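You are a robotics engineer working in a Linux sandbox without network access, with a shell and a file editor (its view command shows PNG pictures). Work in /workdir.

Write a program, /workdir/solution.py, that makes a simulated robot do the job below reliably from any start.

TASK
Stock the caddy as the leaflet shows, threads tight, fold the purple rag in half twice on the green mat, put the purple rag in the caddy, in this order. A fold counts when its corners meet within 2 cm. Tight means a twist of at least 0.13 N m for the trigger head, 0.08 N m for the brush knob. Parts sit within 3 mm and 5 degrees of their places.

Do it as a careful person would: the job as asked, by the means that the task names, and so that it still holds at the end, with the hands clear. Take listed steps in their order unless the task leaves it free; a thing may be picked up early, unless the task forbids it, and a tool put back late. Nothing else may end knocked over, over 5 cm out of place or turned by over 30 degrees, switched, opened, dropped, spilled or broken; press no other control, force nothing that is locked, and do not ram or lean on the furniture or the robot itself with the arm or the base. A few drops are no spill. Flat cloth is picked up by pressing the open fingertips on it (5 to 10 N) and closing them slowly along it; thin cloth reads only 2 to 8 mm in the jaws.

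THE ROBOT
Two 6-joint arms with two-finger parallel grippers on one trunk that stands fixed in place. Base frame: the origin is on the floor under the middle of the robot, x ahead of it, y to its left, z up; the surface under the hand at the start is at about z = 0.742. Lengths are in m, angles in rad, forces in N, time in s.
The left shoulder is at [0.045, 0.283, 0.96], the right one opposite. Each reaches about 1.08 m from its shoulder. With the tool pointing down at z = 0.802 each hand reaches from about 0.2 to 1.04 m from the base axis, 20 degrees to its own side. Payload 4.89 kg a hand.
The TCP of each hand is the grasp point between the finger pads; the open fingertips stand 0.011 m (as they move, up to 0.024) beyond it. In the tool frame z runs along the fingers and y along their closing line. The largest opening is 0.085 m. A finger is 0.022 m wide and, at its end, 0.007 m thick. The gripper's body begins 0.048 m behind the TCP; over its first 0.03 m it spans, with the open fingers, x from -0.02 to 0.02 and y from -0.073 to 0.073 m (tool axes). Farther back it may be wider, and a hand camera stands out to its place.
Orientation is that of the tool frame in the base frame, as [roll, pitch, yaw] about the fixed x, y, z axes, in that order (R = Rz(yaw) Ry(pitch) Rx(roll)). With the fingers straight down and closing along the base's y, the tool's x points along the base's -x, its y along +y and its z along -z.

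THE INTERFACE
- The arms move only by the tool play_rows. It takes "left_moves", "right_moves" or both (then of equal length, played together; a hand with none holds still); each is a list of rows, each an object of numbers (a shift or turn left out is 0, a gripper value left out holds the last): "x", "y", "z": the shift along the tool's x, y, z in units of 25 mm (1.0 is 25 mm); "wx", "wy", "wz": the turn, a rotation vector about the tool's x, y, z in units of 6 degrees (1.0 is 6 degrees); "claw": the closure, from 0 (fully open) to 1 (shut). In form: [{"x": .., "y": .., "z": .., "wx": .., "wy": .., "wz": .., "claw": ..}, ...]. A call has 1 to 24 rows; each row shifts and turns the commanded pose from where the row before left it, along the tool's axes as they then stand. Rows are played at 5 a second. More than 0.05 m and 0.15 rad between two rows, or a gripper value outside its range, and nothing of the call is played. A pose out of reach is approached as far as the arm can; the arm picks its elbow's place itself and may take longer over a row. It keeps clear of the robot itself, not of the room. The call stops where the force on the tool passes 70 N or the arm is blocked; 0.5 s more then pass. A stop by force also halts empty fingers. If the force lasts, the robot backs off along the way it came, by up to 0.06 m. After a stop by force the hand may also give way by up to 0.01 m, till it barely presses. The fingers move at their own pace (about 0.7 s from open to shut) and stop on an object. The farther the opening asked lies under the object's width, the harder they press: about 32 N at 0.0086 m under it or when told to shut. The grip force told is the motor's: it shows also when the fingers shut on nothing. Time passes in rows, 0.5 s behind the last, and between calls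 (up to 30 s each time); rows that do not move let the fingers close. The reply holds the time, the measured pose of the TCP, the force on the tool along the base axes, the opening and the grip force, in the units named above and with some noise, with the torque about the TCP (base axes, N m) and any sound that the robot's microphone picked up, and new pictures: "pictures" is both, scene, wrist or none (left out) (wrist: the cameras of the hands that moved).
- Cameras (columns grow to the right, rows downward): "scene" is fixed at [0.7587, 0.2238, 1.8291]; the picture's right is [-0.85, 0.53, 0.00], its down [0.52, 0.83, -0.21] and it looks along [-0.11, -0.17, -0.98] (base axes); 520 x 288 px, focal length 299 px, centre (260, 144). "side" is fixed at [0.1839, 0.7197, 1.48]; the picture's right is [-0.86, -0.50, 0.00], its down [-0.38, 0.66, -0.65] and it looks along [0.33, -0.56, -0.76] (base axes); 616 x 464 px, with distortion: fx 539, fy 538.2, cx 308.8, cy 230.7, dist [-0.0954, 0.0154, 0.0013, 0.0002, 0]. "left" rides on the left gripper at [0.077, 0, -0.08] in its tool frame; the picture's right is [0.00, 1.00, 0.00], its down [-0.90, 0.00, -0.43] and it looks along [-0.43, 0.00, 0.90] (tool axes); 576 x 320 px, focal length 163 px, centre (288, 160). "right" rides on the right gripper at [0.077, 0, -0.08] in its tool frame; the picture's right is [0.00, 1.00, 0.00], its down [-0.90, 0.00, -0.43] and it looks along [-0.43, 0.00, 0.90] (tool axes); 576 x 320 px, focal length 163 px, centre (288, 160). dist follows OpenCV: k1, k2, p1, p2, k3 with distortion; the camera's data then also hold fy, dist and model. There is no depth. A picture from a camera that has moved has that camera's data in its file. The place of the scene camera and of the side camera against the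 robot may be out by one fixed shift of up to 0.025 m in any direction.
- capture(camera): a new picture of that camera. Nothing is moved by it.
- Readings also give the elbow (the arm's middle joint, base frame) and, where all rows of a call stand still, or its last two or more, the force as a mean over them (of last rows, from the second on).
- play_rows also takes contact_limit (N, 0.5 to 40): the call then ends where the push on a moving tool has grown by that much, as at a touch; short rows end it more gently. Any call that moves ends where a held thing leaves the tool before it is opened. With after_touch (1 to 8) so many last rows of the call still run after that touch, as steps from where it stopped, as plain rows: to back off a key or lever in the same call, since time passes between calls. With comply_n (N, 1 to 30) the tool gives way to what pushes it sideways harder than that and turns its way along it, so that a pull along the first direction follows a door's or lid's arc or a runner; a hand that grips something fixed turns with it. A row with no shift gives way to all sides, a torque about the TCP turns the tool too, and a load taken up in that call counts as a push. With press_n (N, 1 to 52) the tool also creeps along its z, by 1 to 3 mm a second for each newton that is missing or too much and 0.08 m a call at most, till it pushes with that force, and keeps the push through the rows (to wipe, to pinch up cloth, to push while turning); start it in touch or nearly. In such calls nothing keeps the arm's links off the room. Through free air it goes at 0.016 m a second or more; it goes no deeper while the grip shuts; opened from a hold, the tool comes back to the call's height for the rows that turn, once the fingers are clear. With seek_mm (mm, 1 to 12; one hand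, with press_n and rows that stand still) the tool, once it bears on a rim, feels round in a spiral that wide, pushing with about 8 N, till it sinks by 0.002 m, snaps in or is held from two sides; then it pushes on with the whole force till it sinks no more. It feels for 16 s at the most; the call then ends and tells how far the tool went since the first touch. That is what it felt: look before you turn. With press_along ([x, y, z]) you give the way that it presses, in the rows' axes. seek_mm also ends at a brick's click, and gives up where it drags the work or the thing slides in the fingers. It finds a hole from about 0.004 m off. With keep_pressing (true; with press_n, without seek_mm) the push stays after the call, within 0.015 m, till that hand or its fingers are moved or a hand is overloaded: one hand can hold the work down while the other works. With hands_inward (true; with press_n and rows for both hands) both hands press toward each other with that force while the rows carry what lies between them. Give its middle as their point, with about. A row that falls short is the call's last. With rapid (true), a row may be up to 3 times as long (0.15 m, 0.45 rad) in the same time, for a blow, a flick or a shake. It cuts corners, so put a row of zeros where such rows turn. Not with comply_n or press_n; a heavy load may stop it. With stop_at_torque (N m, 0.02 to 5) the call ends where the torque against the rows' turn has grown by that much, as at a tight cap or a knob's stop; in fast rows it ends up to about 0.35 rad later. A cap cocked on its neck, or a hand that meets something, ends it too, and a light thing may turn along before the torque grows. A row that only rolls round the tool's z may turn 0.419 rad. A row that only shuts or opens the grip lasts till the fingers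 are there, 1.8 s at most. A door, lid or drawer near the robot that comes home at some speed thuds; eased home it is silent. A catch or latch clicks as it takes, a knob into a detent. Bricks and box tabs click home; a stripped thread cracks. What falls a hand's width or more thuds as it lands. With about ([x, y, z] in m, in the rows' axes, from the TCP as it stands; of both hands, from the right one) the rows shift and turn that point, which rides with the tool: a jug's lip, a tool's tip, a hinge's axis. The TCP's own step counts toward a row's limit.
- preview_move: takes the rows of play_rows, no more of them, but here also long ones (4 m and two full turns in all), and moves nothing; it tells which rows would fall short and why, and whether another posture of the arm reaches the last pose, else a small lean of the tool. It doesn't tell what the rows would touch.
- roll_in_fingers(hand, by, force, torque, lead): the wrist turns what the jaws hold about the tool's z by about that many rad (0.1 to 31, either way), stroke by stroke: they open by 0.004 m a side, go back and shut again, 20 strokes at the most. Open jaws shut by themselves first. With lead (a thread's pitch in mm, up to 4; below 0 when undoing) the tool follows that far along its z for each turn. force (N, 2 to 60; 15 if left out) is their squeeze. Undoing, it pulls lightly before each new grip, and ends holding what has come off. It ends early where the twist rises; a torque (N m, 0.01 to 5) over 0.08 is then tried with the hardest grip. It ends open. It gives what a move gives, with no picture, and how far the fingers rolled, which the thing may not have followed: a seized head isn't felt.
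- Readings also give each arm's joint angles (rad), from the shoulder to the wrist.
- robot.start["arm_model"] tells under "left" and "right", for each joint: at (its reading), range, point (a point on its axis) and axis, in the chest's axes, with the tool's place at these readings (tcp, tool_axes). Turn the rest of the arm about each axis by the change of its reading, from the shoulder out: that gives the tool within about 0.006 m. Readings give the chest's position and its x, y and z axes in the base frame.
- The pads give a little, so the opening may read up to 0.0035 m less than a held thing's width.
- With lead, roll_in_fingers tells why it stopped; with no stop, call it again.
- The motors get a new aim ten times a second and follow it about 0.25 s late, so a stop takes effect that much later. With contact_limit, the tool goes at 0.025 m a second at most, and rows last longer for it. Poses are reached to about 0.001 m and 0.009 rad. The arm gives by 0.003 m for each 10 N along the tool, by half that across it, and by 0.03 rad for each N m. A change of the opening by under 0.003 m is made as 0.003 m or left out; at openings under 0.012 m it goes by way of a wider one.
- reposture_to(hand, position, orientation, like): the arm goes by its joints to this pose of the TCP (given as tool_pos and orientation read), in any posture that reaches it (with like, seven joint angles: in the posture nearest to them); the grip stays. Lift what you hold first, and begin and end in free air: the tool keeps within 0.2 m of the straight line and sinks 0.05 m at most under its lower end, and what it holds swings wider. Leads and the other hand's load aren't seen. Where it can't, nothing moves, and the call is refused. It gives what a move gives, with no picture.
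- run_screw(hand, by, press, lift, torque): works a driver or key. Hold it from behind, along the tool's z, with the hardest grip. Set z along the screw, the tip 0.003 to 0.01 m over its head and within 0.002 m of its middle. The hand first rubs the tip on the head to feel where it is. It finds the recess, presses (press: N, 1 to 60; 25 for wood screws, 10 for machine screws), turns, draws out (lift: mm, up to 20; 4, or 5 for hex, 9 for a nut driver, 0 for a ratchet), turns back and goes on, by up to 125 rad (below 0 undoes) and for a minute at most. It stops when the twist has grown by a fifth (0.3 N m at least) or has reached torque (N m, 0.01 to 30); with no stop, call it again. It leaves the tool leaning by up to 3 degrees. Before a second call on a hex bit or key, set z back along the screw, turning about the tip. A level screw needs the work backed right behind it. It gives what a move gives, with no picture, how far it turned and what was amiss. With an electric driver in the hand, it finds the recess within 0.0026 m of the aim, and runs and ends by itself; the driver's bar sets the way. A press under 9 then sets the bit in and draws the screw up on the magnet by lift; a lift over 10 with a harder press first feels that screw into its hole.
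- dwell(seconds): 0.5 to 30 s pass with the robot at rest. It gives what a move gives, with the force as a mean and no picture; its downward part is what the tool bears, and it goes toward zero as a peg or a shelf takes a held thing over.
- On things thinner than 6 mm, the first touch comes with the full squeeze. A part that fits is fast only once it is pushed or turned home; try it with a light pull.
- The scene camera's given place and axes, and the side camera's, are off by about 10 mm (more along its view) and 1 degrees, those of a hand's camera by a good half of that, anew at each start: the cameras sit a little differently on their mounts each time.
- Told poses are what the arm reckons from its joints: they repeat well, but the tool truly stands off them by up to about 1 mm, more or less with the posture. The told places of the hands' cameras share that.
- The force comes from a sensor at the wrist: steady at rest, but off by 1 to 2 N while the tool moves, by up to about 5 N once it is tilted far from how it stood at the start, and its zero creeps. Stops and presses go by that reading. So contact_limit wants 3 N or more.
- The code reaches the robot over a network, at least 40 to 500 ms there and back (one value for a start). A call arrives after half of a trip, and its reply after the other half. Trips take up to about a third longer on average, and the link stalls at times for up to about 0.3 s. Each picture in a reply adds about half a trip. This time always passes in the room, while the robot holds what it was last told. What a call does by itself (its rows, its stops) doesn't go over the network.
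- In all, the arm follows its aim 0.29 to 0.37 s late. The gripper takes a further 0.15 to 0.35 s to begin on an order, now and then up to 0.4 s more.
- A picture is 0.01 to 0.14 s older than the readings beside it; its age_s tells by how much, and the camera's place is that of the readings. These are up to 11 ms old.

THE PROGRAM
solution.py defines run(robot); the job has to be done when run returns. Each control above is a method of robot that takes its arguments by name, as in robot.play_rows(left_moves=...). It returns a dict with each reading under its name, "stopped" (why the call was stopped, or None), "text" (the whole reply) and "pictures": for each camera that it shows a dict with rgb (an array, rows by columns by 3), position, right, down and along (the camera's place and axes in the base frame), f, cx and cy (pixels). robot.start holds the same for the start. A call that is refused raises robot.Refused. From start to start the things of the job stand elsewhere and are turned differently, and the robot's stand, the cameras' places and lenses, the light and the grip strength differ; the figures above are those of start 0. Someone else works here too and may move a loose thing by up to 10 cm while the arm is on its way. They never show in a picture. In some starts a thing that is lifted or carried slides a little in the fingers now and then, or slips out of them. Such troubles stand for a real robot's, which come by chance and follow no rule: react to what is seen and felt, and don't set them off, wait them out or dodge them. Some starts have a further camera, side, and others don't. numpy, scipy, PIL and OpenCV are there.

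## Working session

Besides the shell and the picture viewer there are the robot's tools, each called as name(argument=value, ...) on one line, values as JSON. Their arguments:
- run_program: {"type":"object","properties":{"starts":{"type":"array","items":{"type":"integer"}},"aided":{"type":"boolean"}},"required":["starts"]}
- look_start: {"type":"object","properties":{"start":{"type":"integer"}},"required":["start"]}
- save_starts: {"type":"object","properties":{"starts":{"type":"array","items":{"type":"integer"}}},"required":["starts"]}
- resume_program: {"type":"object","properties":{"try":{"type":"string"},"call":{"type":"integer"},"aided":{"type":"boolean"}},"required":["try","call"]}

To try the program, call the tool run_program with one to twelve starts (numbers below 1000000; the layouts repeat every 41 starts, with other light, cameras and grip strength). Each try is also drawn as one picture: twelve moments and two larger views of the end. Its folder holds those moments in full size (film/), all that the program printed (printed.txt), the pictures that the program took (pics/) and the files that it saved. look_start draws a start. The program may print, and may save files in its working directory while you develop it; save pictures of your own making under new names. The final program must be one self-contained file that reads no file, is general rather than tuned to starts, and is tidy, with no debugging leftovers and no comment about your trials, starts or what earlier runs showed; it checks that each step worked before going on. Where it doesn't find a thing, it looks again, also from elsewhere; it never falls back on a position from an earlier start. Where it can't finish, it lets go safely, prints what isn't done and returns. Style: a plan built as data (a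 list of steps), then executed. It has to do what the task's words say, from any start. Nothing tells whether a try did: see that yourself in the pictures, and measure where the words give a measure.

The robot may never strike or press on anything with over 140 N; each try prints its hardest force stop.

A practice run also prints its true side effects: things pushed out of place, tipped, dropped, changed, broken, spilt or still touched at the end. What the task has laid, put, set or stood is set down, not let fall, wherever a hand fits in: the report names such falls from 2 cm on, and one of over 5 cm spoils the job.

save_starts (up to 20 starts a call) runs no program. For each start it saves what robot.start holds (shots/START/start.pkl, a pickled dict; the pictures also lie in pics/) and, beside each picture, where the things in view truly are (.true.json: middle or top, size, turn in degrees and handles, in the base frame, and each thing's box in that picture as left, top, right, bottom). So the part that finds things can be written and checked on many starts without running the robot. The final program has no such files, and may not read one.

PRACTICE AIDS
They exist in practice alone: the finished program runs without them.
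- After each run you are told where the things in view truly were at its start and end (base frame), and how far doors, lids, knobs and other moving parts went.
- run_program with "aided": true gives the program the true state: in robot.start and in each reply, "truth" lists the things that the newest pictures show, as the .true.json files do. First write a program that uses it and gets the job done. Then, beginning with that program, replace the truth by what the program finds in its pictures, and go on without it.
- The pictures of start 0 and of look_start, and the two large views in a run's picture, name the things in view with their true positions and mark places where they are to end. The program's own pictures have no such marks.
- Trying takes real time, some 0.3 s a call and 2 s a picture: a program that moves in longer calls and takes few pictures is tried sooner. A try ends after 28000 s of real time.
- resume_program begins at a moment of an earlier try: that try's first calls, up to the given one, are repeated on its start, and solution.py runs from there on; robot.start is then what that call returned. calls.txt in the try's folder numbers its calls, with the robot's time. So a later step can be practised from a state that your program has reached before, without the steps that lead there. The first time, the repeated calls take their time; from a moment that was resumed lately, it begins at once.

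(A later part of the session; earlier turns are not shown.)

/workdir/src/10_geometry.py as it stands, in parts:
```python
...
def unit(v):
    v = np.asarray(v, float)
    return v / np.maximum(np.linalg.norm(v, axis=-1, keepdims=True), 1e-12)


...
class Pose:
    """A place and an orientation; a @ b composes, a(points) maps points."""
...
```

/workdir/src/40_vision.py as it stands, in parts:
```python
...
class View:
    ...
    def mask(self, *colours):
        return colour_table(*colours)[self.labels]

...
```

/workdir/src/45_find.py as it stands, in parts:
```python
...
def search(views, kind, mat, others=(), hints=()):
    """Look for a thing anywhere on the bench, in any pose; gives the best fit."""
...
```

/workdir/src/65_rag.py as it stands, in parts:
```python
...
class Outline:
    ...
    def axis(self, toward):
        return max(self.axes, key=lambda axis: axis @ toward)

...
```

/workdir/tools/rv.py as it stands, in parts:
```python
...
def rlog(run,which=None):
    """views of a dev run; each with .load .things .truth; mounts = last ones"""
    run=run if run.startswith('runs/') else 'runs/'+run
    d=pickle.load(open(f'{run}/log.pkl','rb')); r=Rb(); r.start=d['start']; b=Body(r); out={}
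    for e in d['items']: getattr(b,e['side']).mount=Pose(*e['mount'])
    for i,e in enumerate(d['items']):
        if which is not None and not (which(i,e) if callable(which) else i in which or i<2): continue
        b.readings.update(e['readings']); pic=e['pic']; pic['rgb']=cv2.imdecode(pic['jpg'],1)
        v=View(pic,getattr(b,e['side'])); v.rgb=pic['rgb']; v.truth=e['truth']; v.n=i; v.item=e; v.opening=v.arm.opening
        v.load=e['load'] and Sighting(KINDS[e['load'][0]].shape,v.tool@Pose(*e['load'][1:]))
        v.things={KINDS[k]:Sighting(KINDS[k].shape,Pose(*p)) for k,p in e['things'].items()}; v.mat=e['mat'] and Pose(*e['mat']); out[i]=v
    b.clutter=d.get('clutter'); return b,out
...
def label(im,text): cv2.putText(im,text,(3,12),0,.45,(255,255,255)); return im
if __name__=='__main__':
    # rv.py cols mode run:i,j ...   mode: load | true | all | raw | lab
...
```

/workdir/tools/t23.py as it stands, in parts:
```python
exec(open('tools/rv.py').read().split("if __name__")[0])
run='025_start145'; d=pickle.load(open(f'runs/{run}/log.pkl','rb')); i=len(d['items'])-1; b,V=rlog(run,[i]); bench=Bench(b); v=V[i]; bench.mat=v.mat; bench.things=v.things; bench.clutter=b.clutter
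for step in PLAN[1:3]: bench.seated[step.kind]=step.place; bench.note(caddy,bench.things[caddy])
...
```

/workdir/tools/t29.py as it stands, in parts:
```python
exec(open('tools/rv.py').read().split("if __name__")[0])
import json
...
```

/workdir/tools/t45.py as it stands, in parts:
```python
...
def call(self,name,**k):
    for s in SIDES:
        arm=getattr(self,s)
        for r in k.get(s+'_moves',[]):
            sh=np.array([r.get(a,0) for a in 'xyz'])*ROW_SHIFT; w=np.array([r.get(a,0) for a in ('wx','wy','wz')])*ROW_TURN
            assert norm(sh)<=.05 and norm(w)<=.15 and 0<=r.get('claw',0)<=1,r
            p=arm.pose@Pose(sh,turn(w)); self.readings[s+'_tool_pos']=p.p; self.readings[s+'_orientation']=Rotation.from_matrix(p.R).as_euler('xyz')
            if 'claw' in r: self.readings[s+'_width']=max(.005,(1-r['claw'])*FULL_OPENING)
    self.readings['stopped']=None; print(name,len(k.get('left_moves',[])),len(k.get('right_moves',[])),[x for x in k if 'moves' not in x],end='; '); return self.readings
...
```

```bash
cd /workdir && for s in 464 482 454; do echo "== $s"; awk '/===== screw on the trigger/{p=1} /===== spread/{p=0} p' runs/036_start$s/dev.txt | grep -vE "stroke|peck|firm" | head -62 | cut -c1-170; done
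```

```text
== 464
 184 #69 v25 ===== screw on the trigger head
 197 #75 v28   found trigger head n3 merit 0.63 [0.647 0.312 0.775] tilt 0 
 197 #75 v28 carry left cost 2.44 rank 0 slant 0>0 home True [0.654 0.295 0.742] [0.558 0.155 0.862]
 218 #78 v29   check trigger head n1 merit 0.09 score 0.09/163 gap 0.6 [0.4 0.1 0.1] 
 230 #84 v32   found trigger head n3 merit 0.70 [0.672 0.223 0.759] tilt 99 
 246 #90 v35   found trigger head n3 merit 0.71 [0.673 0.222 0.758] tilt 100 
 262 #96 v38   found trigger head n3 merit 0.71 [0.672 0.222 0.758] tilt 100 
 262 #96 v38 TROUBLE no hand can get at the trigger head
 262 #96 v38 ===== screw on the trigger head
 315 #119 v51   found trigger head n3 merit 0.71 [0.672 0.222 0.758] tilt 100 
 315 #119 v51 TROUBLE no hand can get at the trigger head
 315 #119 v51 ===== screw on the trigger head
 368 #142 v64   found trigger head n3 merit 0.70 [0.672 0.222 0.758] tilt 100 
 368 #142 v64 TROUBLE no hand can get at the trigger head
 368 #142 v64 ===== screw on the trigger head
 420 #165 v77   found trigger head n3 merit 0.71 [0.672 0.222 0.759] tilt 100 
 420 #165 v77 TROUBLE no hand can get at the trigger head
 420 #165 v77 ===== put in the brush
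 445 #172 v80   found brush n3 merit 0.64 [ 0.542 -0.276  0.765] tilt 0 
 445 #172 v80 carry right cost 2.92 rank 1 slant 15>14 home True [ 0.542 -0.276  0.742] [0.487 0.148 0.747]
 456 #176 v81   check brush n1 merit 0.60 score 0.68/193 gap 2.8 [ 1.7  0.9 -1.4] 
 461 #178 v81 take [ 0.5 -0.3  0.3] 0.07 0.069
 466 #180 v82 in hand 
 466 #180 v82   check caddy n1 merit 0.50 score 0.57/580 gap 0.5 [0.4 0.3 0. ] 
 466 #180 v82   check caddy n1 merit 0.50 score 0.58/580 gap 0.6 [0.4 0.3 0. ] 
 466 #180 v82   check caddy n1 merit 0.35 score 0.26/565 gap 1.3 [ 0.  -1.2  0. ] 
 466 #180 v82   check caddy n1 merit 0.37 score 0.31/629 gap 0.3 [-0.  -0.2 -0. ] 
 466 #180 v82   check caddy n1 merit 0.36 score 0.31/630 gap 0.3 [-0.1  0.1 -0. ] 
 466 #180 v82   found caddy n1 merit 0.50 [0.481 0.249 0.766] tilt 0 
 488 #191 v85   found caddy n3 merit 0.61 [0.481 0.251 0.766] tilt 0 
 488 #191 v85   check brush n3 merit 0.64 score 0.67/525 gap 2.3 [-0.2  1.4 -0.1] 
 488 #191 v85 ===== screw on the brush knob
 502 #197 v88   found brush knob n3 merit 0.76 [ 0.615 -0.275  0.755] tilt 0 
 502 #197 v88 carry left cost 3.85 rank 0 slant 15>15 home True [ 0.615 -0.275  0.742] [0.486 0.15  0.781]
 521 #202 v89   check brush knob n1 merit 0.71 score 0.82/63 gap 2.0 [ 1.3 -1.4 -0.5] 
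 524 #204 v89 take [-0.1  0.4 -0.5] 0.0272 0.0277
 530 #206 v90 in hand 
 530 #206 v90   check caddy n1 merit 0.46 score 0.56/667 gap 1.7 [ 1.3 -1.1 -0. ] 
 530 #206 v90   check caddy n1 merit 0.52 score 0.65/664 gap 1.9 [ 1.4 -1.3 -0. ] 
 530 #206 v90   check caddy n1 merit 0.26 score 0.16/600 gap 0.3 [ 0.3  0.2 -0. ] 
 530 #206 v90   check caddy n1 merit 0.34 score 0.29/528 gap 1.8 [-0.7 -0.   0. ] 
 530 #206 v90   check caddy n1 merit 0.35 score 0.29/523 gap 1.4 [ 0.  -1.4  0. ] 
 530 #206 v90   found caddy n1 merit 0.52 [0.482 0.25  0.766] tilt 0 
 535 #209 v90 arc 0.7000000000000001 1.7000000000000002
 763 #285 v93   found caddy n3 merit 0.64 [0.481 0.25  0.766] tilt 0 
 763 #285 v93   check brush knob n3 merit 0.69 score 0.71/188 gap 2.5 [-0.6  0.4  2.3] 
 763 #285 v93 ===== put in the roller handle
 775 #291 v96   found roller handle n3 merit 0.68 [0.636 0.199 0.817] tilt 0 
 775 #291 v96 carry left cost 1.65 rank 0 slant 0>0 home True [0.636 0.199 0.742] [0.421 0.142 0.747]
 787 #294 v97   check roller handle n1 merit 0.71 score 0.87/164 gap 1.6 [ 0.8  0.7 -0.6] 
 791 #296 v97 take [-0.4  0.5 -0.3] 0.024 0.023600000000000003
 796 #298 v98 in hand 
 796 #298 v98   check caddy n1 merit 0.62 score 0.81/917 gap 0.6 [0.4 0.4 0. ] 
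 796 #298 v98   check caddy n1 merit 0.61 score 0.81/917 gap 0.6 [0.4 0.4 0. ] 
 796 #298 v98   check caddy n1 merit 0.34 score 0.25/915 gap 0.8 [ 0.4 -0.7 -0. ] 
 796 #298 v98   check caddy n1 merit 0.39 score 0.31/933 gap 1.5 [ 0.3 -0.1 -0. ] 
 796 #298 v98   check caddy n1 merit 0.40 score 0.33/930 gap 0.1 [ 0.1 -0.1  0. ] 
 796 #298 v98   found caddy n1 merit 0.61 [0.481 0.25  0.766] tilt 0 
 819 #309 v101   found caddy n3 merit 0.61 [0.48  0.25  0.766] tilt 0 
 819 #309 v101   check roller handle n3 merit 0.64 score 0.70/400 gap 0.8 [0.7 0.3 0. ] 
 819 #309 v101 ===== put in the lint roll
 838 #316 v104   found lint roll n3 merit 0.74 [ 0.405 -0.098  0.78 ] tilt 0 
== 482
 204 #69 v25 ===== screw on the trigger head
 218 #75 v28   found trigger head n3 merit 0.52 [0.847 0.249 0.774] tilt 7 
 274 #98 v41   found trigger head n3 merit 0.54 [0.847 0.249 0.774] tilt 6 
 274 #98 v41 carry left cost 2.41 rank 0 slant 6>0 home True [0.858 0.26  0.739] [0.737 0.252 0.862]
 296 #101 v42   check trigger head n1 merit 0.54 score 0.58/134 gap 1.4 [-0.9  0.4  0.5] 
 300 #103 v42 take [-0.  -0.5 -0.8] 0.0181 0.018000000000000002
 306 #105 v43 in hand 
 306 #105 v43   check caddy n1 merit 0.51 score 0.61/753 gap 0.4 [0.2 0.4 0. ] 
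 306 #105 v43   check caddy n1 merit 0.51 score 0.61/752 gap 0.4 [0.2 0.4 0. ] 
 306 #105 v43   check caddy n1 merit 0.38 score 0.35/887 gap 0.4 [-0.2 -0.3 -0. ] 
 306 #105 v43   check caddy n1 merit 0.39 score 0.38/917 gap 1.0 [-0.9 -0.5 -0. ] 
 306 #105 v43   check caddy n1 merit 0.38 score 0.38/917 gap 1.0 [-0.9 -0.5 -0. ] 
 306 #105 v43   found caddy n1 merit 0.51 [0.635 0.186 0.766] tilt 0 
 314 #108 v43 arc 1.6 4.1000000000000005
 414 #148 v46   found caddy n3 merit 0.55 [0.635 0.185 0.766] tilt 0 
 414 #148 v46   check trigger head n3 merit 0.40 score 0.54/358 gap 4.0 [ 0.4 -0.5 -3.2] 
 414 #148 v46 TROUBLE the trigger head isn't at its place
 414 #148 v46 ===== screw on the trigger head
 445 #164 v56   found trigger head n10 merit 0.48 [0.737 0.269 0.894] tilt 2 
 476 #171 v59   found trigger head n3 merit 0.43 [0.737 0.268 0.892] tilt 2 
 508 #187 v69   found trigger head n10 merit 0.51 [0.737 0.268 0.894] tilt 2 
 539 #194 v72   found trigger head n3 merit 0.43 [0.737 0.268 0.892] tilt 2 
 572 #210 v82   found trigger head n10 merit 0.51 [0.738 0.268 0.894] tilt 2 
 602 #217 v85   found trigger head n3 merit 0.42 [0.95  0.247 0.788] tilt 130 
 634 #233 v95   found trigger head n10 merit 0.44 [0.737 0.268 0.894] tilt 2 
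 634 #233 v95 TROUBLE the trigger head is not to be found
 634 #233 v95 ===== screw on the trigger head
 674 #249 v105   found trigger head n10 merit 0.50 [0.737 0.268 0.894] tilt 2 
 709 #256 v108   found trigger head n3 merit 0.43 [0.475 0.332 0.783] tilt 103 
 742 #272 v118   found trigger head n10 merit 0.49 [0.737 0.268 0.894] tilt 2 
 773 #279 v121   found trigger head n3 merit 0.42 [0.737 0.268 0.892] tilt 2 
 807 #295 v131   found trigger head n10 merit 0.48 [0.738 0.268 0.894] tilt 2 
 837 #302 v134   found trigger head n3 merit 0.43 [0.737 0.268 0.892] tilt 2 
 869 #318 v144   found trigger head n10 merit 0.44 [0.737 0.268 0.893] tilt 2 
 869 #318 v144 TROUBLE the trigger head is not to be found
 869 #318 v144 ===== screw on the trigger head
 920 #334 v154   found trigger head n10 merit 0.50 [0.737 0.268 0.894] tilt 2 
 959 #341 v157   found trigger head n3 merit 0.43 [0.928 0.243 0.793] tilt 158 
 997 #357 v167   found trigger head n10 merit 0.49 [0.737 0.268 0.894] tilt 2 
1039 #364 v170   found trigger head n3 merit 0.45 [0.945 0.256 0.769] tilt 68 
1076 #380 v180   found trigger head n10 merit 0.49 [0.738 0.268 0.894] tilt 2 
1118 #387 v183   found trigger head n3 merit 0.42 [0.949 0.249 0.791] tilt 133 
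1155 #403 v193   found trigger head n10 merit 0.42 [0.737 0.268 0.894] tilt 2 
1155 #403 v193 TROUBLE the trigger head is not to be found
1155 #403 v193 STOCKED real 1787
== 454
 448 #176 v53 ===== screw on the trigger head
 461 #182 v56   found trigger head n3 merit 0.59 [0.735 0.194 0.774] tilt 0 
 461 #182 v56 carry left cost 2.35 rank 0 slant 0>0 home True [0.754 0.191 0.742] [0.515 0.311 0.862]
 476 #185 v57   check trigger head n1 merit 0.60 score 0.64/131 gap 1.4 [-1.   0.2 -0.2] 
 479 #187 v57 take [-0.3 -0.8  0.6] 0.0179 0.018000000000000002
 483 #189 v58 in hand 
 483 #189 v58   check caddy n1 merit 0.54 score 0.70/727 gap 0.2 [0.1 0.1 0. ] 
 483 #189 v58   check caddy n1 merit 0.54 score 0.70/727 gap 0.1 [0.1 0.1 0. ] 
 483 #189 v58   check caddy n1 merit 0.33 score 0.30/808 gap 1.5 [-1.3 -0.8 -0. ] 
 483 #189 v58   check caddy n1 merit 0.37 score 0.35/881 gap 0.7 [ 0.5 -0.5 -0. ] 
 483 #189 v58   check caddy n1 merit 0.37 score 0.35/881 gap 0.7 [ 0.4 -0.5 -0. ] 
 483 #189 v58   found caddy n1 merit 0.54 [0.574 0.206 0.766] tilt 0 
 491 #192 v58 arc 3.0 2.7
 585 #231 v61   found caddy n3 merit 0.63 [0.574 0.206 0.766] tilt 0 
 585 #231 v61   check trigger head n3 merit 0.47 score 0.60/297 gap 3.0 [ 0.3 -0.4 -2.1] 
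 585 #231 v61 ===== put in the brush
 604 #238 v64   found brush n3 merit 0.64 [ 0.541 -0.206  0.765] tilt 0 
 604 #238 v64 carry left cost 1.66 rank 0 slant 0>0 home False [ 0.541 -0.206  0.742] [ 0.582 -0.251  0.742]
 624 #243 v65   check brush n1 merit 0.60 score 0.69/194 gap 2.9 [-0.2 -1.8 -2. ] 
 629 #245 v65 take [-0.1  0.7 -0.2] 0.0699 0.069
 635 #247 v65 set down at 0.5
 651 #255 v68   found brush n3 merit 0.61 [ 0.583 -0.253  0.765] tilt 0 
 651 #255 v68 carry left cost 1.65 rank 0 slant 0>0 home False [ 0.583 -0.253  0.742] [ 0.582 -0.251  0.742]
 664 #258 v69   check brush n1 merit 0.64 score 0.75/194 gap 2.3 [ 0.5 -1.1 -2. ] 
 668 #260 v69 take [ 0.3  0.3 -1. ] 0.0699 0.069
 673 #262 v69 set down at 2.9
 690 #270 v72   found brush n3 merit 0.62 [ 0.582 -0.251  0.765] tilt 0 
 690 #270 v72 carry left cost 1.65 rank 0 slant 0>0 home False [ 0.581 -0.251  0.742] [ 0.582 -0.251  0.742]
 702 #273 v73   check brush n1 merit 0.64 score 0.76/194 gap 2.6 [ 0.7 -0.7 -2.3] 
 707 #275 v73 take [-0.1 -0.3 -0.3] 0.0699 0.069
 709 #276 v73 STOPPED stopped in row 7 (left hand): the held thing left the tool; the commanded pose is now the measured one
 709 #276 v73 SOUND heard: thud
 709 #276 v73 TROUBLE the brush slipped from the left hand
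 709 #276 v73 ===== put in the brush
 735 #292 v83   found brush n10 merit 0.68 [ 0.581 -0.249  0.765] tilt 0 
 756 #299 v86   found brush n3 merit 0.61 [ 0.582 -0.25   0.765] tilt 0 
 756 #299 v86 carry left cost 1.65 rank 0 slant 0>0 home False [ 0.582 -0.25   0.742] [ 0.582 -0.251  0.742]
 776 #304 v87   check brush n1 merit 0.64 score 0.72/194 gap 2.7 [ 0.3 -1.3 -2.2] 
 780 #306 v87 take [ 0.4  0.3 -0.3] 0.0699 0.069
 786 #308 v87 set down at 0.1
 802 #316 v90   found brush n3 merit 0.63 [ 0.581 -0.251  0.765] tilt 0 
 802 #316 v90 carry left cost 1.65 rank 0 slant 0>0 home False [ 0.581 -0.251  0.742] [ 0.582 -0.251  0.742]
 814 #319 v91   check brush n1 merit 0.62 score 0.74/194 gap 2.5 [ 0.4 -1.1 -2.1] 
 819 #321 v91 take [0.  0.7 0.3] 0.0699 0.069
 825 #323 v91 set down at -0.1
 841 #331 v94   found brush n3 merit 0.62 [ 0.581 -0.251  0.765] tilt 0 
 841 #331 v94 carry left cost 1.65 rank 0 slant 0>0 home False [ 0.581 -0.251  0.742] [ 0.582 -0.251  0.742]
 855 #334 v95   check brush n1 merit 0.65 score 0.77/194 gap 2.4 [ 0.7 -1.  -1.9] 
 859 #336 v95 take [-0.4  0.5 -0.9] 0.0699 0.069
 865 #338 v95 set down at -0.3
 881 #346 v98   found brush n3 merit 0.63 [ 0.582 -0.251  0.765] tilt 0 
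 881 #346 v98 carry left cost 1.65 rank 0 slant 0>0 home False [ 0.582 -0.251  0.742] [ 0.582 -0.251  0.742]
 893 #349 v99   check brush n1 merit 0.63 score 0.76/194 gap 2.7 [ 0.5 -1.1 -2.4] 
 898 #351 v99 take [0.1 0.1 0.3] 0.0699 0.069
 903 #353 v99 set down at 0.3
 919 #361 v102   found brush n3 merit 0.63 [ 0.582 -0.251  0.765] tilt 0 
 919 #361 v102 carry left cost 1.65 rank 0 slant 0>0 home False [ 0.582 -0.251  0.742] [ 0.582 -0.251  0.742]
 938 #364 v103   check brush n1 merit 0.64 score 0.74/194 gap 2.4 [ 0.6 -0.9 -2.1] 
 942 #366 v103 take [-0.4  0.1 -1. ] 0.0699 0.069
 948 #368 v103 set down at 0.0
 964 #376 v106   found brush n3 merit 0.63 [ 0.582 -0.251  0.765] tilt 0 
 964 #376 v106 TROUBLE the brush doesn't come within reach of its place
```

```bash
cd /workdir && export OMP_NUM_THREADS=1 OPENBLAS_NUM_THREADS=1 && cat > tools/t62.py <<'E'
exec(open('tools/rv.py').read().split("if __name__")[0])
rows=[]
for run,idx in [a.split(':') for a in sys.argv[1:]]:
    idx=[int(i) for i in idx.split(',')]; b,V=rlog(run,idx); row=[]
    for i in idx:
        v=V[i]; m=v.mask('purple'); ys,xs=np.nonzero(m)
        n,lab,st,cen=cv2.connectedComponentsWithStats(m.astype(np.uint8)); k=1+st[1:,4].argmax(); cx,cy=cen[k]
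        lg=pickle.load(open(f'runs/{run}/log.pkl','rb')); img=cv2.imdecode(lg['items'][i]['pic']['jpg'],1)[:,:,::-1]
        r=int(max(st[k,2:4])*.62)+4; crop=cv2.getRectSubPix(np.ascontiguousarray(img),(2*r,2*r),(cx,cy)); crop=cv2.resize(crop,(300,300),interpolation=cv2.INTER_CUBIC)
        crop=np.clip(crop.astype(float)*1.4,0,255).astype(np.uint8); cv2.putText(crop,f'{run[-3:]}:{i}',(3,14),0,.5,(255,255,255)); row.append(crop)
    rows.append(np.hstack(row))
cv2.imwrite('view/a.png',np.vstack(rows))
E
python tools/t62.py 036_start463:102,104,105,106,107 036_start469:94,96,97,98,99 036_start491:100,102,103,104,105 036_start460:109,111,112,113,114; cat dev/x5.py; cat dev/x1.py | head -50
```

```text
def corner_state():
    C=np.array(D.T['purple rag']['own_corners']); d=C[:,None]-C[None]
    return np.linalg.norm(d[...,:2],axis=2).max()*1000,np.linalg.norm(d,axis=2).max()*1000,np.sort((C[:,2]-TABLE)*1000).round().astype(int).tolist(),C
class VStow(Stow):
    mode='f'
    def sides(self,bench,rag):
        f,e=(rag.axis(t) for t,_ in bench.folds)
        return {'f':[f,e],'e':[e,f],'c':[-f,e],'k':[-e,f],'s':[-e,-f]}[self.mode]
    def ways(self,bench,rag,quarter):
        if self.mode!='s': return Stow.ways(self,bench,rag,quarter)
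        front,edge=self.sides(bench,rag); outward,box=unit(front+edge),bench.things[caddy].pose
        start=rag.corner(edge,front)-self.inset*outward
        taking=[tips(start-back*outward+height*UP,outward) for back,height in ((0,0),(0.035,0.12),(0.08,0.23))]
        spin=yawed(box.yaw+quarter*math.pi/2-bearing(front)); turned=spin@outward
        end=box(self.middle)+spin@(start-rag.middle)+0.0*turned
        return taking,[tips(end-back*turned+height*UP,turned) for back,height in ((0.185,0.25),(0.185,0.185),(0.135,0.15),(0,0.014))]
real_gestures=ClothRoom.gestures; real_pinch=pinch
def gestures2(self,arm,way,opening,twists=HALF_TURNS,layers=0): return real_gestures(self,arm,way,opening,twists,0 if opening>0.084 else layers)
ClothRoom.gestures=gestures2
def pinch(body,gestures,opening,force=7,least=0.0012,middle=None,scoops=False):
    return real_pinch(body,gestures,opening,7 if opening>0.084 else force,least,middle,scoops and opening<0.084)
def variant(name):
    step=VStow(PLAN[-1].middle,PLAN[-1].size,int(name[1:3])/1000,int(name[4:])/1000); step.mode=name[0]; return step
def trial(bench,rag,name):
    body=bench.body; room=ClothRoom(bench); step=variant(name); real=bench.things[caddy]; rated=[]
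    front,edge=step.sides(bench,rag); R=yawed(bearing(front))
    bench.things[caddy]=Sighting(CADDY,Pose(D.home-R@np.array(step.middle),R)); a,b=step.ways(bench,rag,0); bench.things[caddy]=real
    for arm,tw in itertools.product(body.arms,HALF_TURNS):
        g=room.gestures(arm,a,step.opening,[tw],4)+room.gestures(arm,b,0.055,[tw])
        if len(g)==2: rated.append((awkwardness(g),g))
    if not rated: trace('TRIAL',name,'NOWAY'); return
    taking,laying_in=min(rated,key=lambda r:r[0])[1]; arm=taking.arm; h0,s0,z0,C0=corner_state()
    try:
        pinch(body,[taking],step.opening,force=10,least=0.004,scoops=True); w=arm.opening*1000; perform(body,[taking],1); w2=arm.opening*1000
        arm.look(); hang=corner_state(); perform(body,[laying_in]); release(body,[arm],0.055)
    except Trouble as t:
        trace('TRIAL',name,'LOST',t); arm.load=None; release(body,[arm],0.05); return
    rag=look_at_rag(bench,4); h1,s1,z1,C1=corner_state(); off=(rag.middle-D.home)*1000
    f,e=(rag.axis(t) for t,_ in bench.folds); order=np.argsort(C0[:,2]); rel=lambda C:' '.join('%d,%d'%((C[i]-C[order[0]])@f*1000,(C[i]-C[order[0]])@e*1000) for i in order[1:])
    trace('TRIAL',name,arm.side[0],'w %.1f %.1f | before %.0f hang %.0f after %.0f/%.0f'%(w,w2,h0,hang[1],h1,s1),z1,'off %.0f %.0f'%(off@front,off@edge),'span',(rag.spans(front)*1000).round().ravel(),'|',rel(C0),'>',rel(C1))
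def real_stow(bench,name):
    step=variant(name); trace('=====',step,name); ok=globals()['lies_folded']; globals()['lies_folded']=lambda *a,**k:True; h0=corner_state()[0]
    try: step.do(bench)
    finally:
        globals()['lies_folded']=ok
        trace('STOWED',name,'before %.0f after %.0f/%.0f'%(h0,*corner_state()[:2]),corner_state()[2],(bench.things[caddy].pose.local(bench.rag.middle)[:2]*1000).round())
def cloth_test(bench):
    if main_carry(bench,[Clear()]): return []
    D.n=int(bench.things[caddy].pose.p[0]*1e6)%5; names=['k70i70','k52i70','k63i40','c63i60','s85i30']
    while time.time()-D.t0<1250:
        try:
            bench.troubles.clear()
            if main_carry(bench,CLOTH[:3]): break
            D.home=bench.rag.middle
            for k in range(5):
                rag=look_at_rag(bench,4); D.n+=1
                if corner_state()[0]>33 or not lies_folded(bench,rag,2,0.018) or time.time()-D.t0>1480: break
                trial(bench,rag,names[D.n%5])
            if corner_state()[0]<35: real_stow(bench,names[D.n%5])
        except Trouble as t:
            trace('TROUBLE',t); free_hands(bench)
    return []
real_insert=insert
def offset_insert(bench,arm,step,end):
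    if step.kind in (knob,brush,trigger,cover) and not bench.troubles[str(step)]:
        a=len(D.items)*2.4; end=end.shifted(heading(a)*{knob:0.003,brush:0.004,trigger:0.003,cover:0.003}[step.kind]); trace('OFFSET',round(math.degrees(a))%360)
    return real_insert(bench,arm,step,end)
def dev_plan(bench):
    globals()['CAP']=1750
    if main_carry(bench,[PLAN[0]]): return []
    t=D.T.get('trigger head'); lying=t and t['tilt']>60; hidden=knob not in bench.things
    trace('MODE',lying,hidden)
    return cloth_test(bench)
    if not hidden: globals()['insert']=offset_insert
    for step in (STOCK[:5] if hidden else STOCK):
        if main_carry(bench,[step]): free_hands(bench)
    return main_carry(bench,STOCK[5:]+CLOTH) if hidden else []


class Clear:
    def __str__(self): return "clear"
    def recover(self,bench):
        for arm in bench.body.arms: arm.load=None
    def do(self,bench):
        for step in STOCK:
            kind=step.kind
            if kind in bench.things and bench.things[kind].merit>SURE and bench.mat.local(bench.things[kind].middle)[1]<0.14:
                c=choose_carry(bench,step); a=c.arm; goal=c.start@c.grip.pose; bench.body.park(bench.body.other(a))
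                a.set_opening(c.grip.opening); up=goal.shifted(-0.06*goal.axis)
                bench.body.move({a:a.route(up)+[goal]}); a.set_opening(0); del bench.things[kind]
                a.move(a.pose.raised(0.16)); a.move(a.kin.pulled_in(Pose([min(bench.mat.p[0]-0.27,0.4),(0.5 if a.side=='left' else -0.5),1.08],a.pose.R))); a.set_opening(0.085)
        for step in STOCK: bench.seated[step.kind]=step.place
        bench.note(caddy,bench.things[caddy])
STOCK=PLAN[1:9]; CLOTH=PLAN[9:]
```

View /workdir/view/a.png

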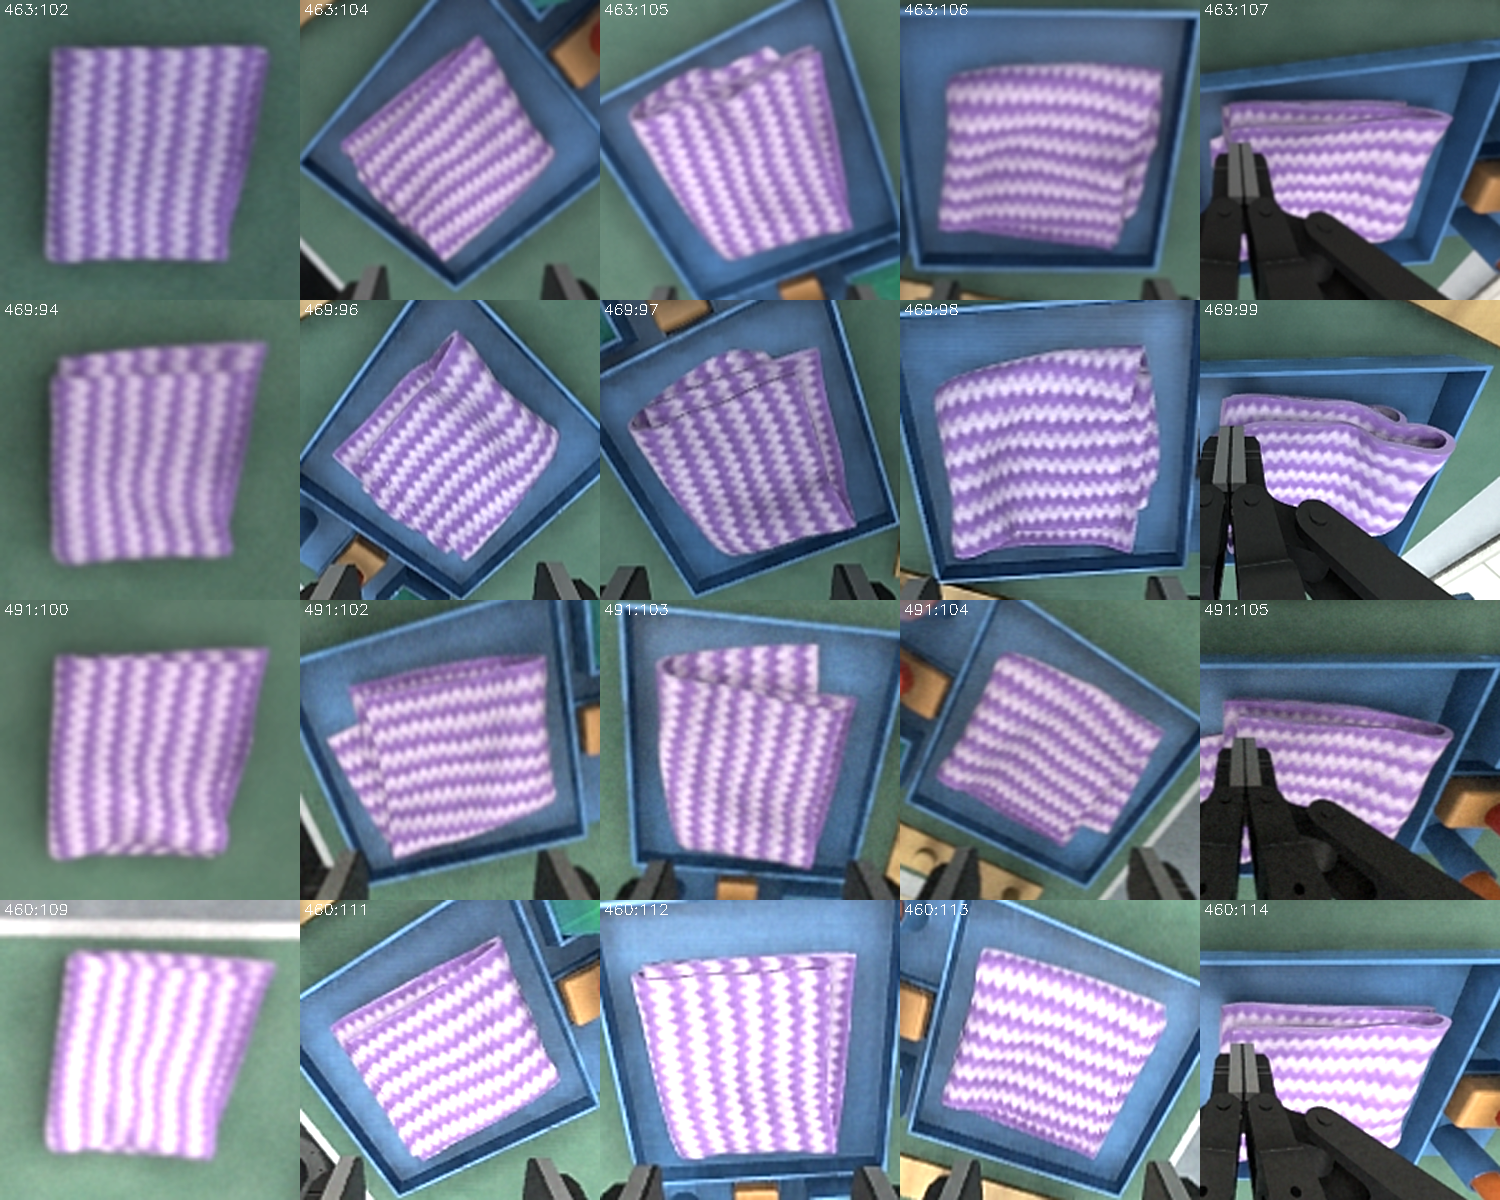

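```bash
cd /workdir; grep -hE "TRIAL|STOWED" runs/03[345]*/dev.txt | sed 's/^ *[0-9]* #[0-9]* v//' | sort -k3,3 | cut -c1-190 | head -70; grep -lE "TRIAL c6" runs/035*/dev.txt; for s in 413 416 425 434 436 438 444 410; do grep -E "TRIAL c6" runs/035_start$s/dev.txt | cut -c1-30 | sed "s/^/$s /"; done
```

```text
30 TRIAL c63i60 l w 12.0 11.2 | before 19 hang 38 after 19/19 [3, 9, 16, 19] off 8 -1 span [152. 150. 134. 144.] | 15,-6 15,0 1,-13 > 8,1 8,6 -1,-9
30 TRIAL c63i60 l w 13.3 10.9 | before 19 hang 56 after 18/21 [2, 10, 16, 19] off 8 0 span [152. 148. 136. 142.] | 5,0 3,2 -11,-5 > 4,6 6,3 -6,-8
32 TRIAL c63i60 l w 10.9 9.6 | before 15 hang 42 after 30/33 [2, 8, 16, 21] off 4 1 span [158. 156. 123. 145.] | 4,-3 -5,5 -1,-8 > 6,27 -5,29 -3,18
35 TRIAL c63i60 l w 13.3 11.5 | before 20 hang 37 after 18/22 [3, 12, 15, 17] off 2 1 span [158. 156. 130. 140.] | -4,-9 -4,-19 -8,-8 > -12,0 -6,-15 -15,0
48 STOWED c63i60 before 23 after 64/68 [11, 20, 27, 43] [ -4. -44.]
72 STOWED c63i60 before 21 after 21/22 [8, 11, 13, 19] [ -1. -29.]
81 STOWED c63i60 before 19 after 16/20 [8, 10, 20, 22] [ -5. -33.]
30 TRIAL e78i40 l w 14.0 13.2 | before 13 hang 59 after 15/23 [2, 6, 11, 20] off -2 2 span [138. 128. 148. 148.] | 3,-3 1,1 -3,-10 > 2,1 5,-1 5,-13
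35 TRIAL e78i40 l w 13.2 12.7 | before 17 hang 54 after 23/27 [2, 8, 11, 17] off -3 2 span [140. 134. 154. 149.] | 5,6 7,1 8,-9 > 5,0 9,-4 13,-18
35 TRIAL f70i40 l w 12.4 11.2 | before 15 hang 39 after 36/44 [2, 9, 21, 28] off -6 2 span [146. 140. 136. 134.] | 2,1 5,-1 5,-13 > 27,7 34,6 35,-6
40 TRIAL f70i40 l w 10.5 9.5 | before 23 hang 21 after 23/29 [2, 2, 12, 28] off -7 2 span [148. 153. 121. 134.] | 5,1 10,-2 16,-15 > 1,19 9,21 8,10
43 STOWED f70i40 before 24 after 44/46 [7, 7, 18, 20] [ -3. -49.]
48 STOWED f70i40 before 25 after 23/23 [9, 14, 18, 23] [  0. -48.]
48 STOWED f70i40 before 28 after 19/48 [7, 39, 42, 54] [  2. -44.]
50 STOWED f70i40 before 23 after 25/26 [7, 7, 7, 12] [  1. -46.]
30 TRIAL f70i60 l w 10.4 10.1 | before 14 hang 34 after 35/36 [2, 4, 6, 10] off -14 -1 span [152. 147. 142. 138.] | 4,-2 1,4 -5,-7 > 33,-2 31,3 33,-10
30 TRIAL f70i60 l w 9.5 8.5 | before 11 hang 30 after 17/20 [2, 8, 10, 17] off -6 7 span [151. 150. 138. 138.] | 4,0 6,0 0,-8 > 4,7 7,2 9,-8
37 TRIAL f70i60 l w 12.3 12.0 | before 22 hang 26 after 25/25 [5, 6, 10, 11] off 4 2 span [152. 154. 141. 139.] | -10,0 -13,1 0,-15 > -10,-3 -12,-1 3,-20
37 TRIAL f70i60 l w 14.4 14.7 | before 22 hang 27 after 28/41 [2, 16, 19, 41] off 4 3 span [155. 153. 136. 143.] | 20,-2 -1,-1 11,-18 > 16,-16 -6,0 5,-15
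32 TRIAL f78i40 l w 11.2 10.4 | before 16 hang 42 after 22/22 [6, 7, 12, 13] off -3 -0 span [153. 150. 142. 139.] | -10,-2 -15,2 -4,-8 > -10,0 -13,1 0,-15
32 TRIAL f78i40 l w 13.2 12.5 | before 15 hang 27 after 24/29 [2, 5, 15, 18] off -7 1 span [153. 146. 133. 137.] | 6,-4 0,0 7,-13 > 17,1 16,6 23,-6
32 TRIAL f78i40 l w 14.4 14.4 | before 17 hang 38 after 22/23 [5, 5, 10, 14] off -2 1 span [152. 159. 139. 142.] | -14,-1 -12,-1 -7,-14 > -20,2 -22,1 -8,-15
32 TRIAL k52i70 r w 11.2 11.2 | before 18 hang 69 after 26/28 [5, 5, 14, 15] off 10 -2 span [136. 140. 150. 152.] | -7,-3 -12,0 -1,-14 > -6,18 -11,23 5,6
34 TRIAL k52i70 l w 8.7 7.5 | before 24 hang 88 after 30/36 [2, 10, 20, 21] off 5 -7 span [139. 146. 140. 152.] | -4,0 -3,4 -23,-7 > 6,21 -1,30 -9,11
35 TRIAL k52i70 l w 9.0 8.0 | before 16 hang 75 after 24/29 [2, 10, 16, 22] off 18 1 span [138. 144. 146. 152.] | 3,0 4,-4 -1,-14 > -8,4 -3,-7 -7,-19
37 TRIAL k52i70 l w 9.2 9.2 | before 29 hang 70 after 50/52 [5, 6, 15, 19] off 12 4 span [140. 148. 146. 138.] | 4,-14 5,-8 10,-26 > 11,-34 10,-28 16,-46
45 TRIAL k52i70 l w 13.2 12.4 | before 25 hang 74 after 36/37 [5, 5, 12, 15] off 26 -0 span [138. 143. 152. 155.] | 15,-10 10,13 5,-11 > 23,-5 23,-3 19,-30
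30 TRIAL k63i40 l w 11.2 10.8 | before 13 hang 55 after 20/26 [12, 21, 29, 30] off -4 12 span [139. 137. 152. 151.] | 5,-2 -2,1 4,-9 > -4,-9 -8,-8 -3,-19
37 TRIAL k63i40 r w 12.1 11.6 | before 26 hang 34 after 23/23 [4, 6, 14, 14] off 3 11 span [131. 133. 125. 151.] | 7,-18 -5,4 12,-12 > 9,-7 -3,5 11,-11
40 TRIAL k63i40 l w 10.2 9.3 | before 24 hang 72 after 36/41 [2, 10, 15, 21] off 4 3 span [142. 141. 147. 152.] | -8,4 -3,-7 -7,-19 > -5,-10 -1,-24 -6,-35
46 STOWED k63i40 before 30 after 27/31 [7, 11, 17, 22] [  7. -53.]
76 STOWED k63i40 before 16 after 29/31 [10, 12, 16, 21] [ -2. -53.]
30 TRIAL k70i70 l w 17.9 10.2 | before 11 hang 50 after 16/24 [2, 10, 15, 21] off 6 2 span [136. 141. 146. 151.] | 0,2 0,1 -7,-4 > 3,0 5,-3 0,-15
32 TRIAL k70i70 l w 10.0 10.0 | before 14 hang 64 after 29/32 [4, 6, 15, 19] off 1 -0 span [136. 142. 151. 153.] | -2,-2 0,5 0,-7 > 4,-14 5,-8 11,-26
40 TRIAL k70i70 l w 12.8 11.2 | before 21 hang 84 after 25/25 [2, 7, 15, 16] off -2 1 span [134. 132. 148. 150.] | 2,0 -1,0 -6,-19 > 14,-11 11,12 4,-11
40 TRIAL k70i70 l w 14.7 11.5 | before 22 hang 63 after 38/41 [2, 11, 15, 18] off 1 -3 span [126. 141. 151. 150.] | -2,3 -2,-4 -14,-15 > 12,-15 12,-25 3,-37
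49 STOWED k70i70 before 34 after 22/26 [7, 8, 20, 22] [  5. -38.]
51 STOWED k70i70 before 27 after 31/34 [10, 19, 23, 24] [ 11. -39.]
35 TRIAL s85i30 l w 12.3 12.3 | before 18 hang 53 after 22/27 [2, 11, 15, 18] off -7 13 span [120. 142. 148. 154.] | 4,6 6,3 -6,-8 > -3,2 -1,-5 -12,-17
35 TRIAL s85i30 l w 12.4 11.2 | before 19 hang 43 after 21/25 [4, 10, 14, 18] off -9 15 span [124. 142. 152. 154.] | 8,1 8,6 -1,-9 > 2,0 -1,0 -6,-19
37 TRIAL s85i30 l w 8.7 8.4 | before 30 hang 87 after 34/37 [2, 2, 17, 18] off -17 13 span [124. 152. 148. 162.] | 9,26 -1,30 -1,18 > -11,22 -26,21 -23,7
40 TRIAL s85i30 l w 8.6 8.3 | before 18 hang 58 after 27/30 [5, 13, 16, 19] off -11 21 span [130. 146. 152. 160.] | -12,0 -15,0 -6,-15 > -14,3 -26,-3 -16,-20
82 STOWED s85i30 before 14 after 25/26 [9, 11, 16, 20] [  8. -30.]
runs/035_start413/dev.txt
runs/035_start425/dev.txt
runs/035_start436/dev.txt
runs/035_start438/dev.txt
413  308 #120 v30 TRIAL c63i60 l w
425  428 #142 v35 TRIAL c63i60 l w
436  421 #146 v32 TRIAL c63i60 l w
438  334 #125 v30 TRIAL c63i60 l w
```

```bash
cd /workdir && export OMP_NUM_THREADS=1 OPENBLAS_NUM_THREADS=1 && cat > tools/t63.py <<'E'
exec(open('tools/rv.py').read().split("if __name__")[0])
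import re
for f in sorted(glob.glob('runs/03[345]*/dev.txt')):
    L=[l for l in open(f) if re.search('(TRIAL|STOWED) [ce]',l)]
    if not L: continue
    lg=pickle.load(open(f.replace('dev.txt','log.pkl'),'rb')); it=lg['items']
    for l in L:
        v=int(re.search(r' v(\d+)',l).group(1)); print(f[5:17],l[:100].strip())
        k=next((i for i in range(v,max(v-9,0),-1) if np.array(it[i]['truth']['purple rag']['own_corners'])[:,2].min()>0.775),None)
        if k is None: continue
        C0=np.array(it[k-1]['truth']['purple rag']['own_corners']); order=np.argsort(C0[:,2]); r=it[k]['readings']; s=it[k]['side']
        P=Pose(r[s+'_tool_pos'],Rotation.from_euler('xyz',r[s+'_orientation']).as_matrix()); y=unit(P.R[:,1]*[1,1,0]); x=unit(P.R[:,0]*[1,1,0])
        C=np.array(it[k]['truth']['purple rag']['own_corners'])[order]-P([0,0,.024])
        print('    hang bottom..top (toolx, tooly, z):',[tuple(int(1000*q) for q in (c@x,c@y,c[2])) for c in C], 'lean y %.2f'%(P.axis@y))
E
python tools/t63.py; python tools/t62.py 036_start463:103 036_start469:95 036_start491:101 036_start460:110 >/dev/null; python - <<'E'
import pickle,cv2,numpy as np
ims=[]
for s,i in ((463,103),(469,95),(491,101),(476,122),(460,110),(489,198)):
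    lg=pickle.load(open(f'/workdir/runs/036_start{s}/log.pkl','rb')); im=cv2.imdecode(lg['items'][i]['pic']['jpg'],1)[:,:,::-1]
    im=cv2.resize(np.ascontiguousarray(im[90:320,170:410]),None,fx=2,fy=2,interpolation=cv2.INTER_CUBIC); cv2.putText(im,str(s),(4,16),0,.6,(255,255,255)); ims.append(im)
cv2.imwrite('/workdir/view/a.png',np.vstack([np.hstack(ims[:3]),np.hstack(ims[3:])]))
E
```

```text
034_start384 442 #142 v35 TRIAL e78i40 l w 13.2 12.7 | before 17 hang 54 after 23/27 [2, 8, 11, 17] off -3 2 spa
    hang bottom..top (toolx, tooly, z): [(28, 4, 0), (29, 16, 8), (32, 16, 19), (33, 4, 53)] lean y -0.20
034_start397 358 #125 v30 TRIAL e78i40 l w 14.0 13.2 | before 13 hang 59 after 15/23 [2, 6, 11, 20] off -2 2 spa
    hang bottom..top (toolx, tooly, z): [(32, 14, -2), (29, 19, 17), (29, 22, 22), (29, 3, 55)] lean y -0.21
035_start413 308 #120 v30 TRIAL c63i60 l w 12.0 11.2 | before 19 hang 38 after 19/19 [3, 9, 16, 19] off 8 -1 spa
    hang bottom..top (toolx, tooly, z): [(48, 16, -107), (51, -10, -107), (56, -14, -103), (42, -14, -86)] lean y -0.21
035_start413 744 #300 v81 STOWED c63i60 before 19 after 16/20 [8, 10, 20, 22] [ -5. -33.]
    hang bottom..top (toolx, tooly, z): [(53, -2, -103), (55, -7, -95), (67, -22, -93), (50, -28, -90)] lean y -0.20
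035_start416 752 #286 v72 STOWED c63i60 before 21 after 21/22 [8, 11, 13, 19] [ -1. -29.]
    hang bottom..top (toolx, tooly, z): [(46, 2, -100), (49, -5, -88), (63, -17, -93), (57, -33, -85)] lean y -0.20
035_start425 428 #142 v35 TRIAL c63i60 l w 13.3 11.5 | before 20 hang 37 after 18/22 [3, 12, 15, 17] off 2 1 spa
    hang bottom..top (toolx, tooly, z): [(64, -4, -120), (64, -20, -98), (50, -29, -96), (67, -19, -89)] lean y -0.21
035_start436 421 #146 v32 TRIAL c63i60 l w 10.9 9.6 | before 15 hang 42 after 30/33 [2, 8, 16, 21] off 4 1 span
    hang bottom..top (toolx, tooly, z): [(49, 1, -127), (58, 12, -111), (67, -5, -94), (57, -14, -89)] lean y -0.21
035_start438 334 #125 v30 TRIAL c63i60 l w 13.3 10.9 | before 19 hang 56 after 18/21 [2, 10, 16, 19] off 8 0 spa
    hang bottom..top (toolx, tooly, z): [(46, 25, -105), (60, -13, -103), (60, -16, -100), (48, -25, -81)] lean y -0.21
035_start444 495 #187 v48 STOWED c63i60 before 23 after 64/68 [11, 20, 27, 43] [ -4. -44.]
    hang bottom..top (toolx, tooly, z): [(14, -25, -154), (39, -6, -96), (51, -21, -83), (40, -22, -91)] lean y -0.20
```

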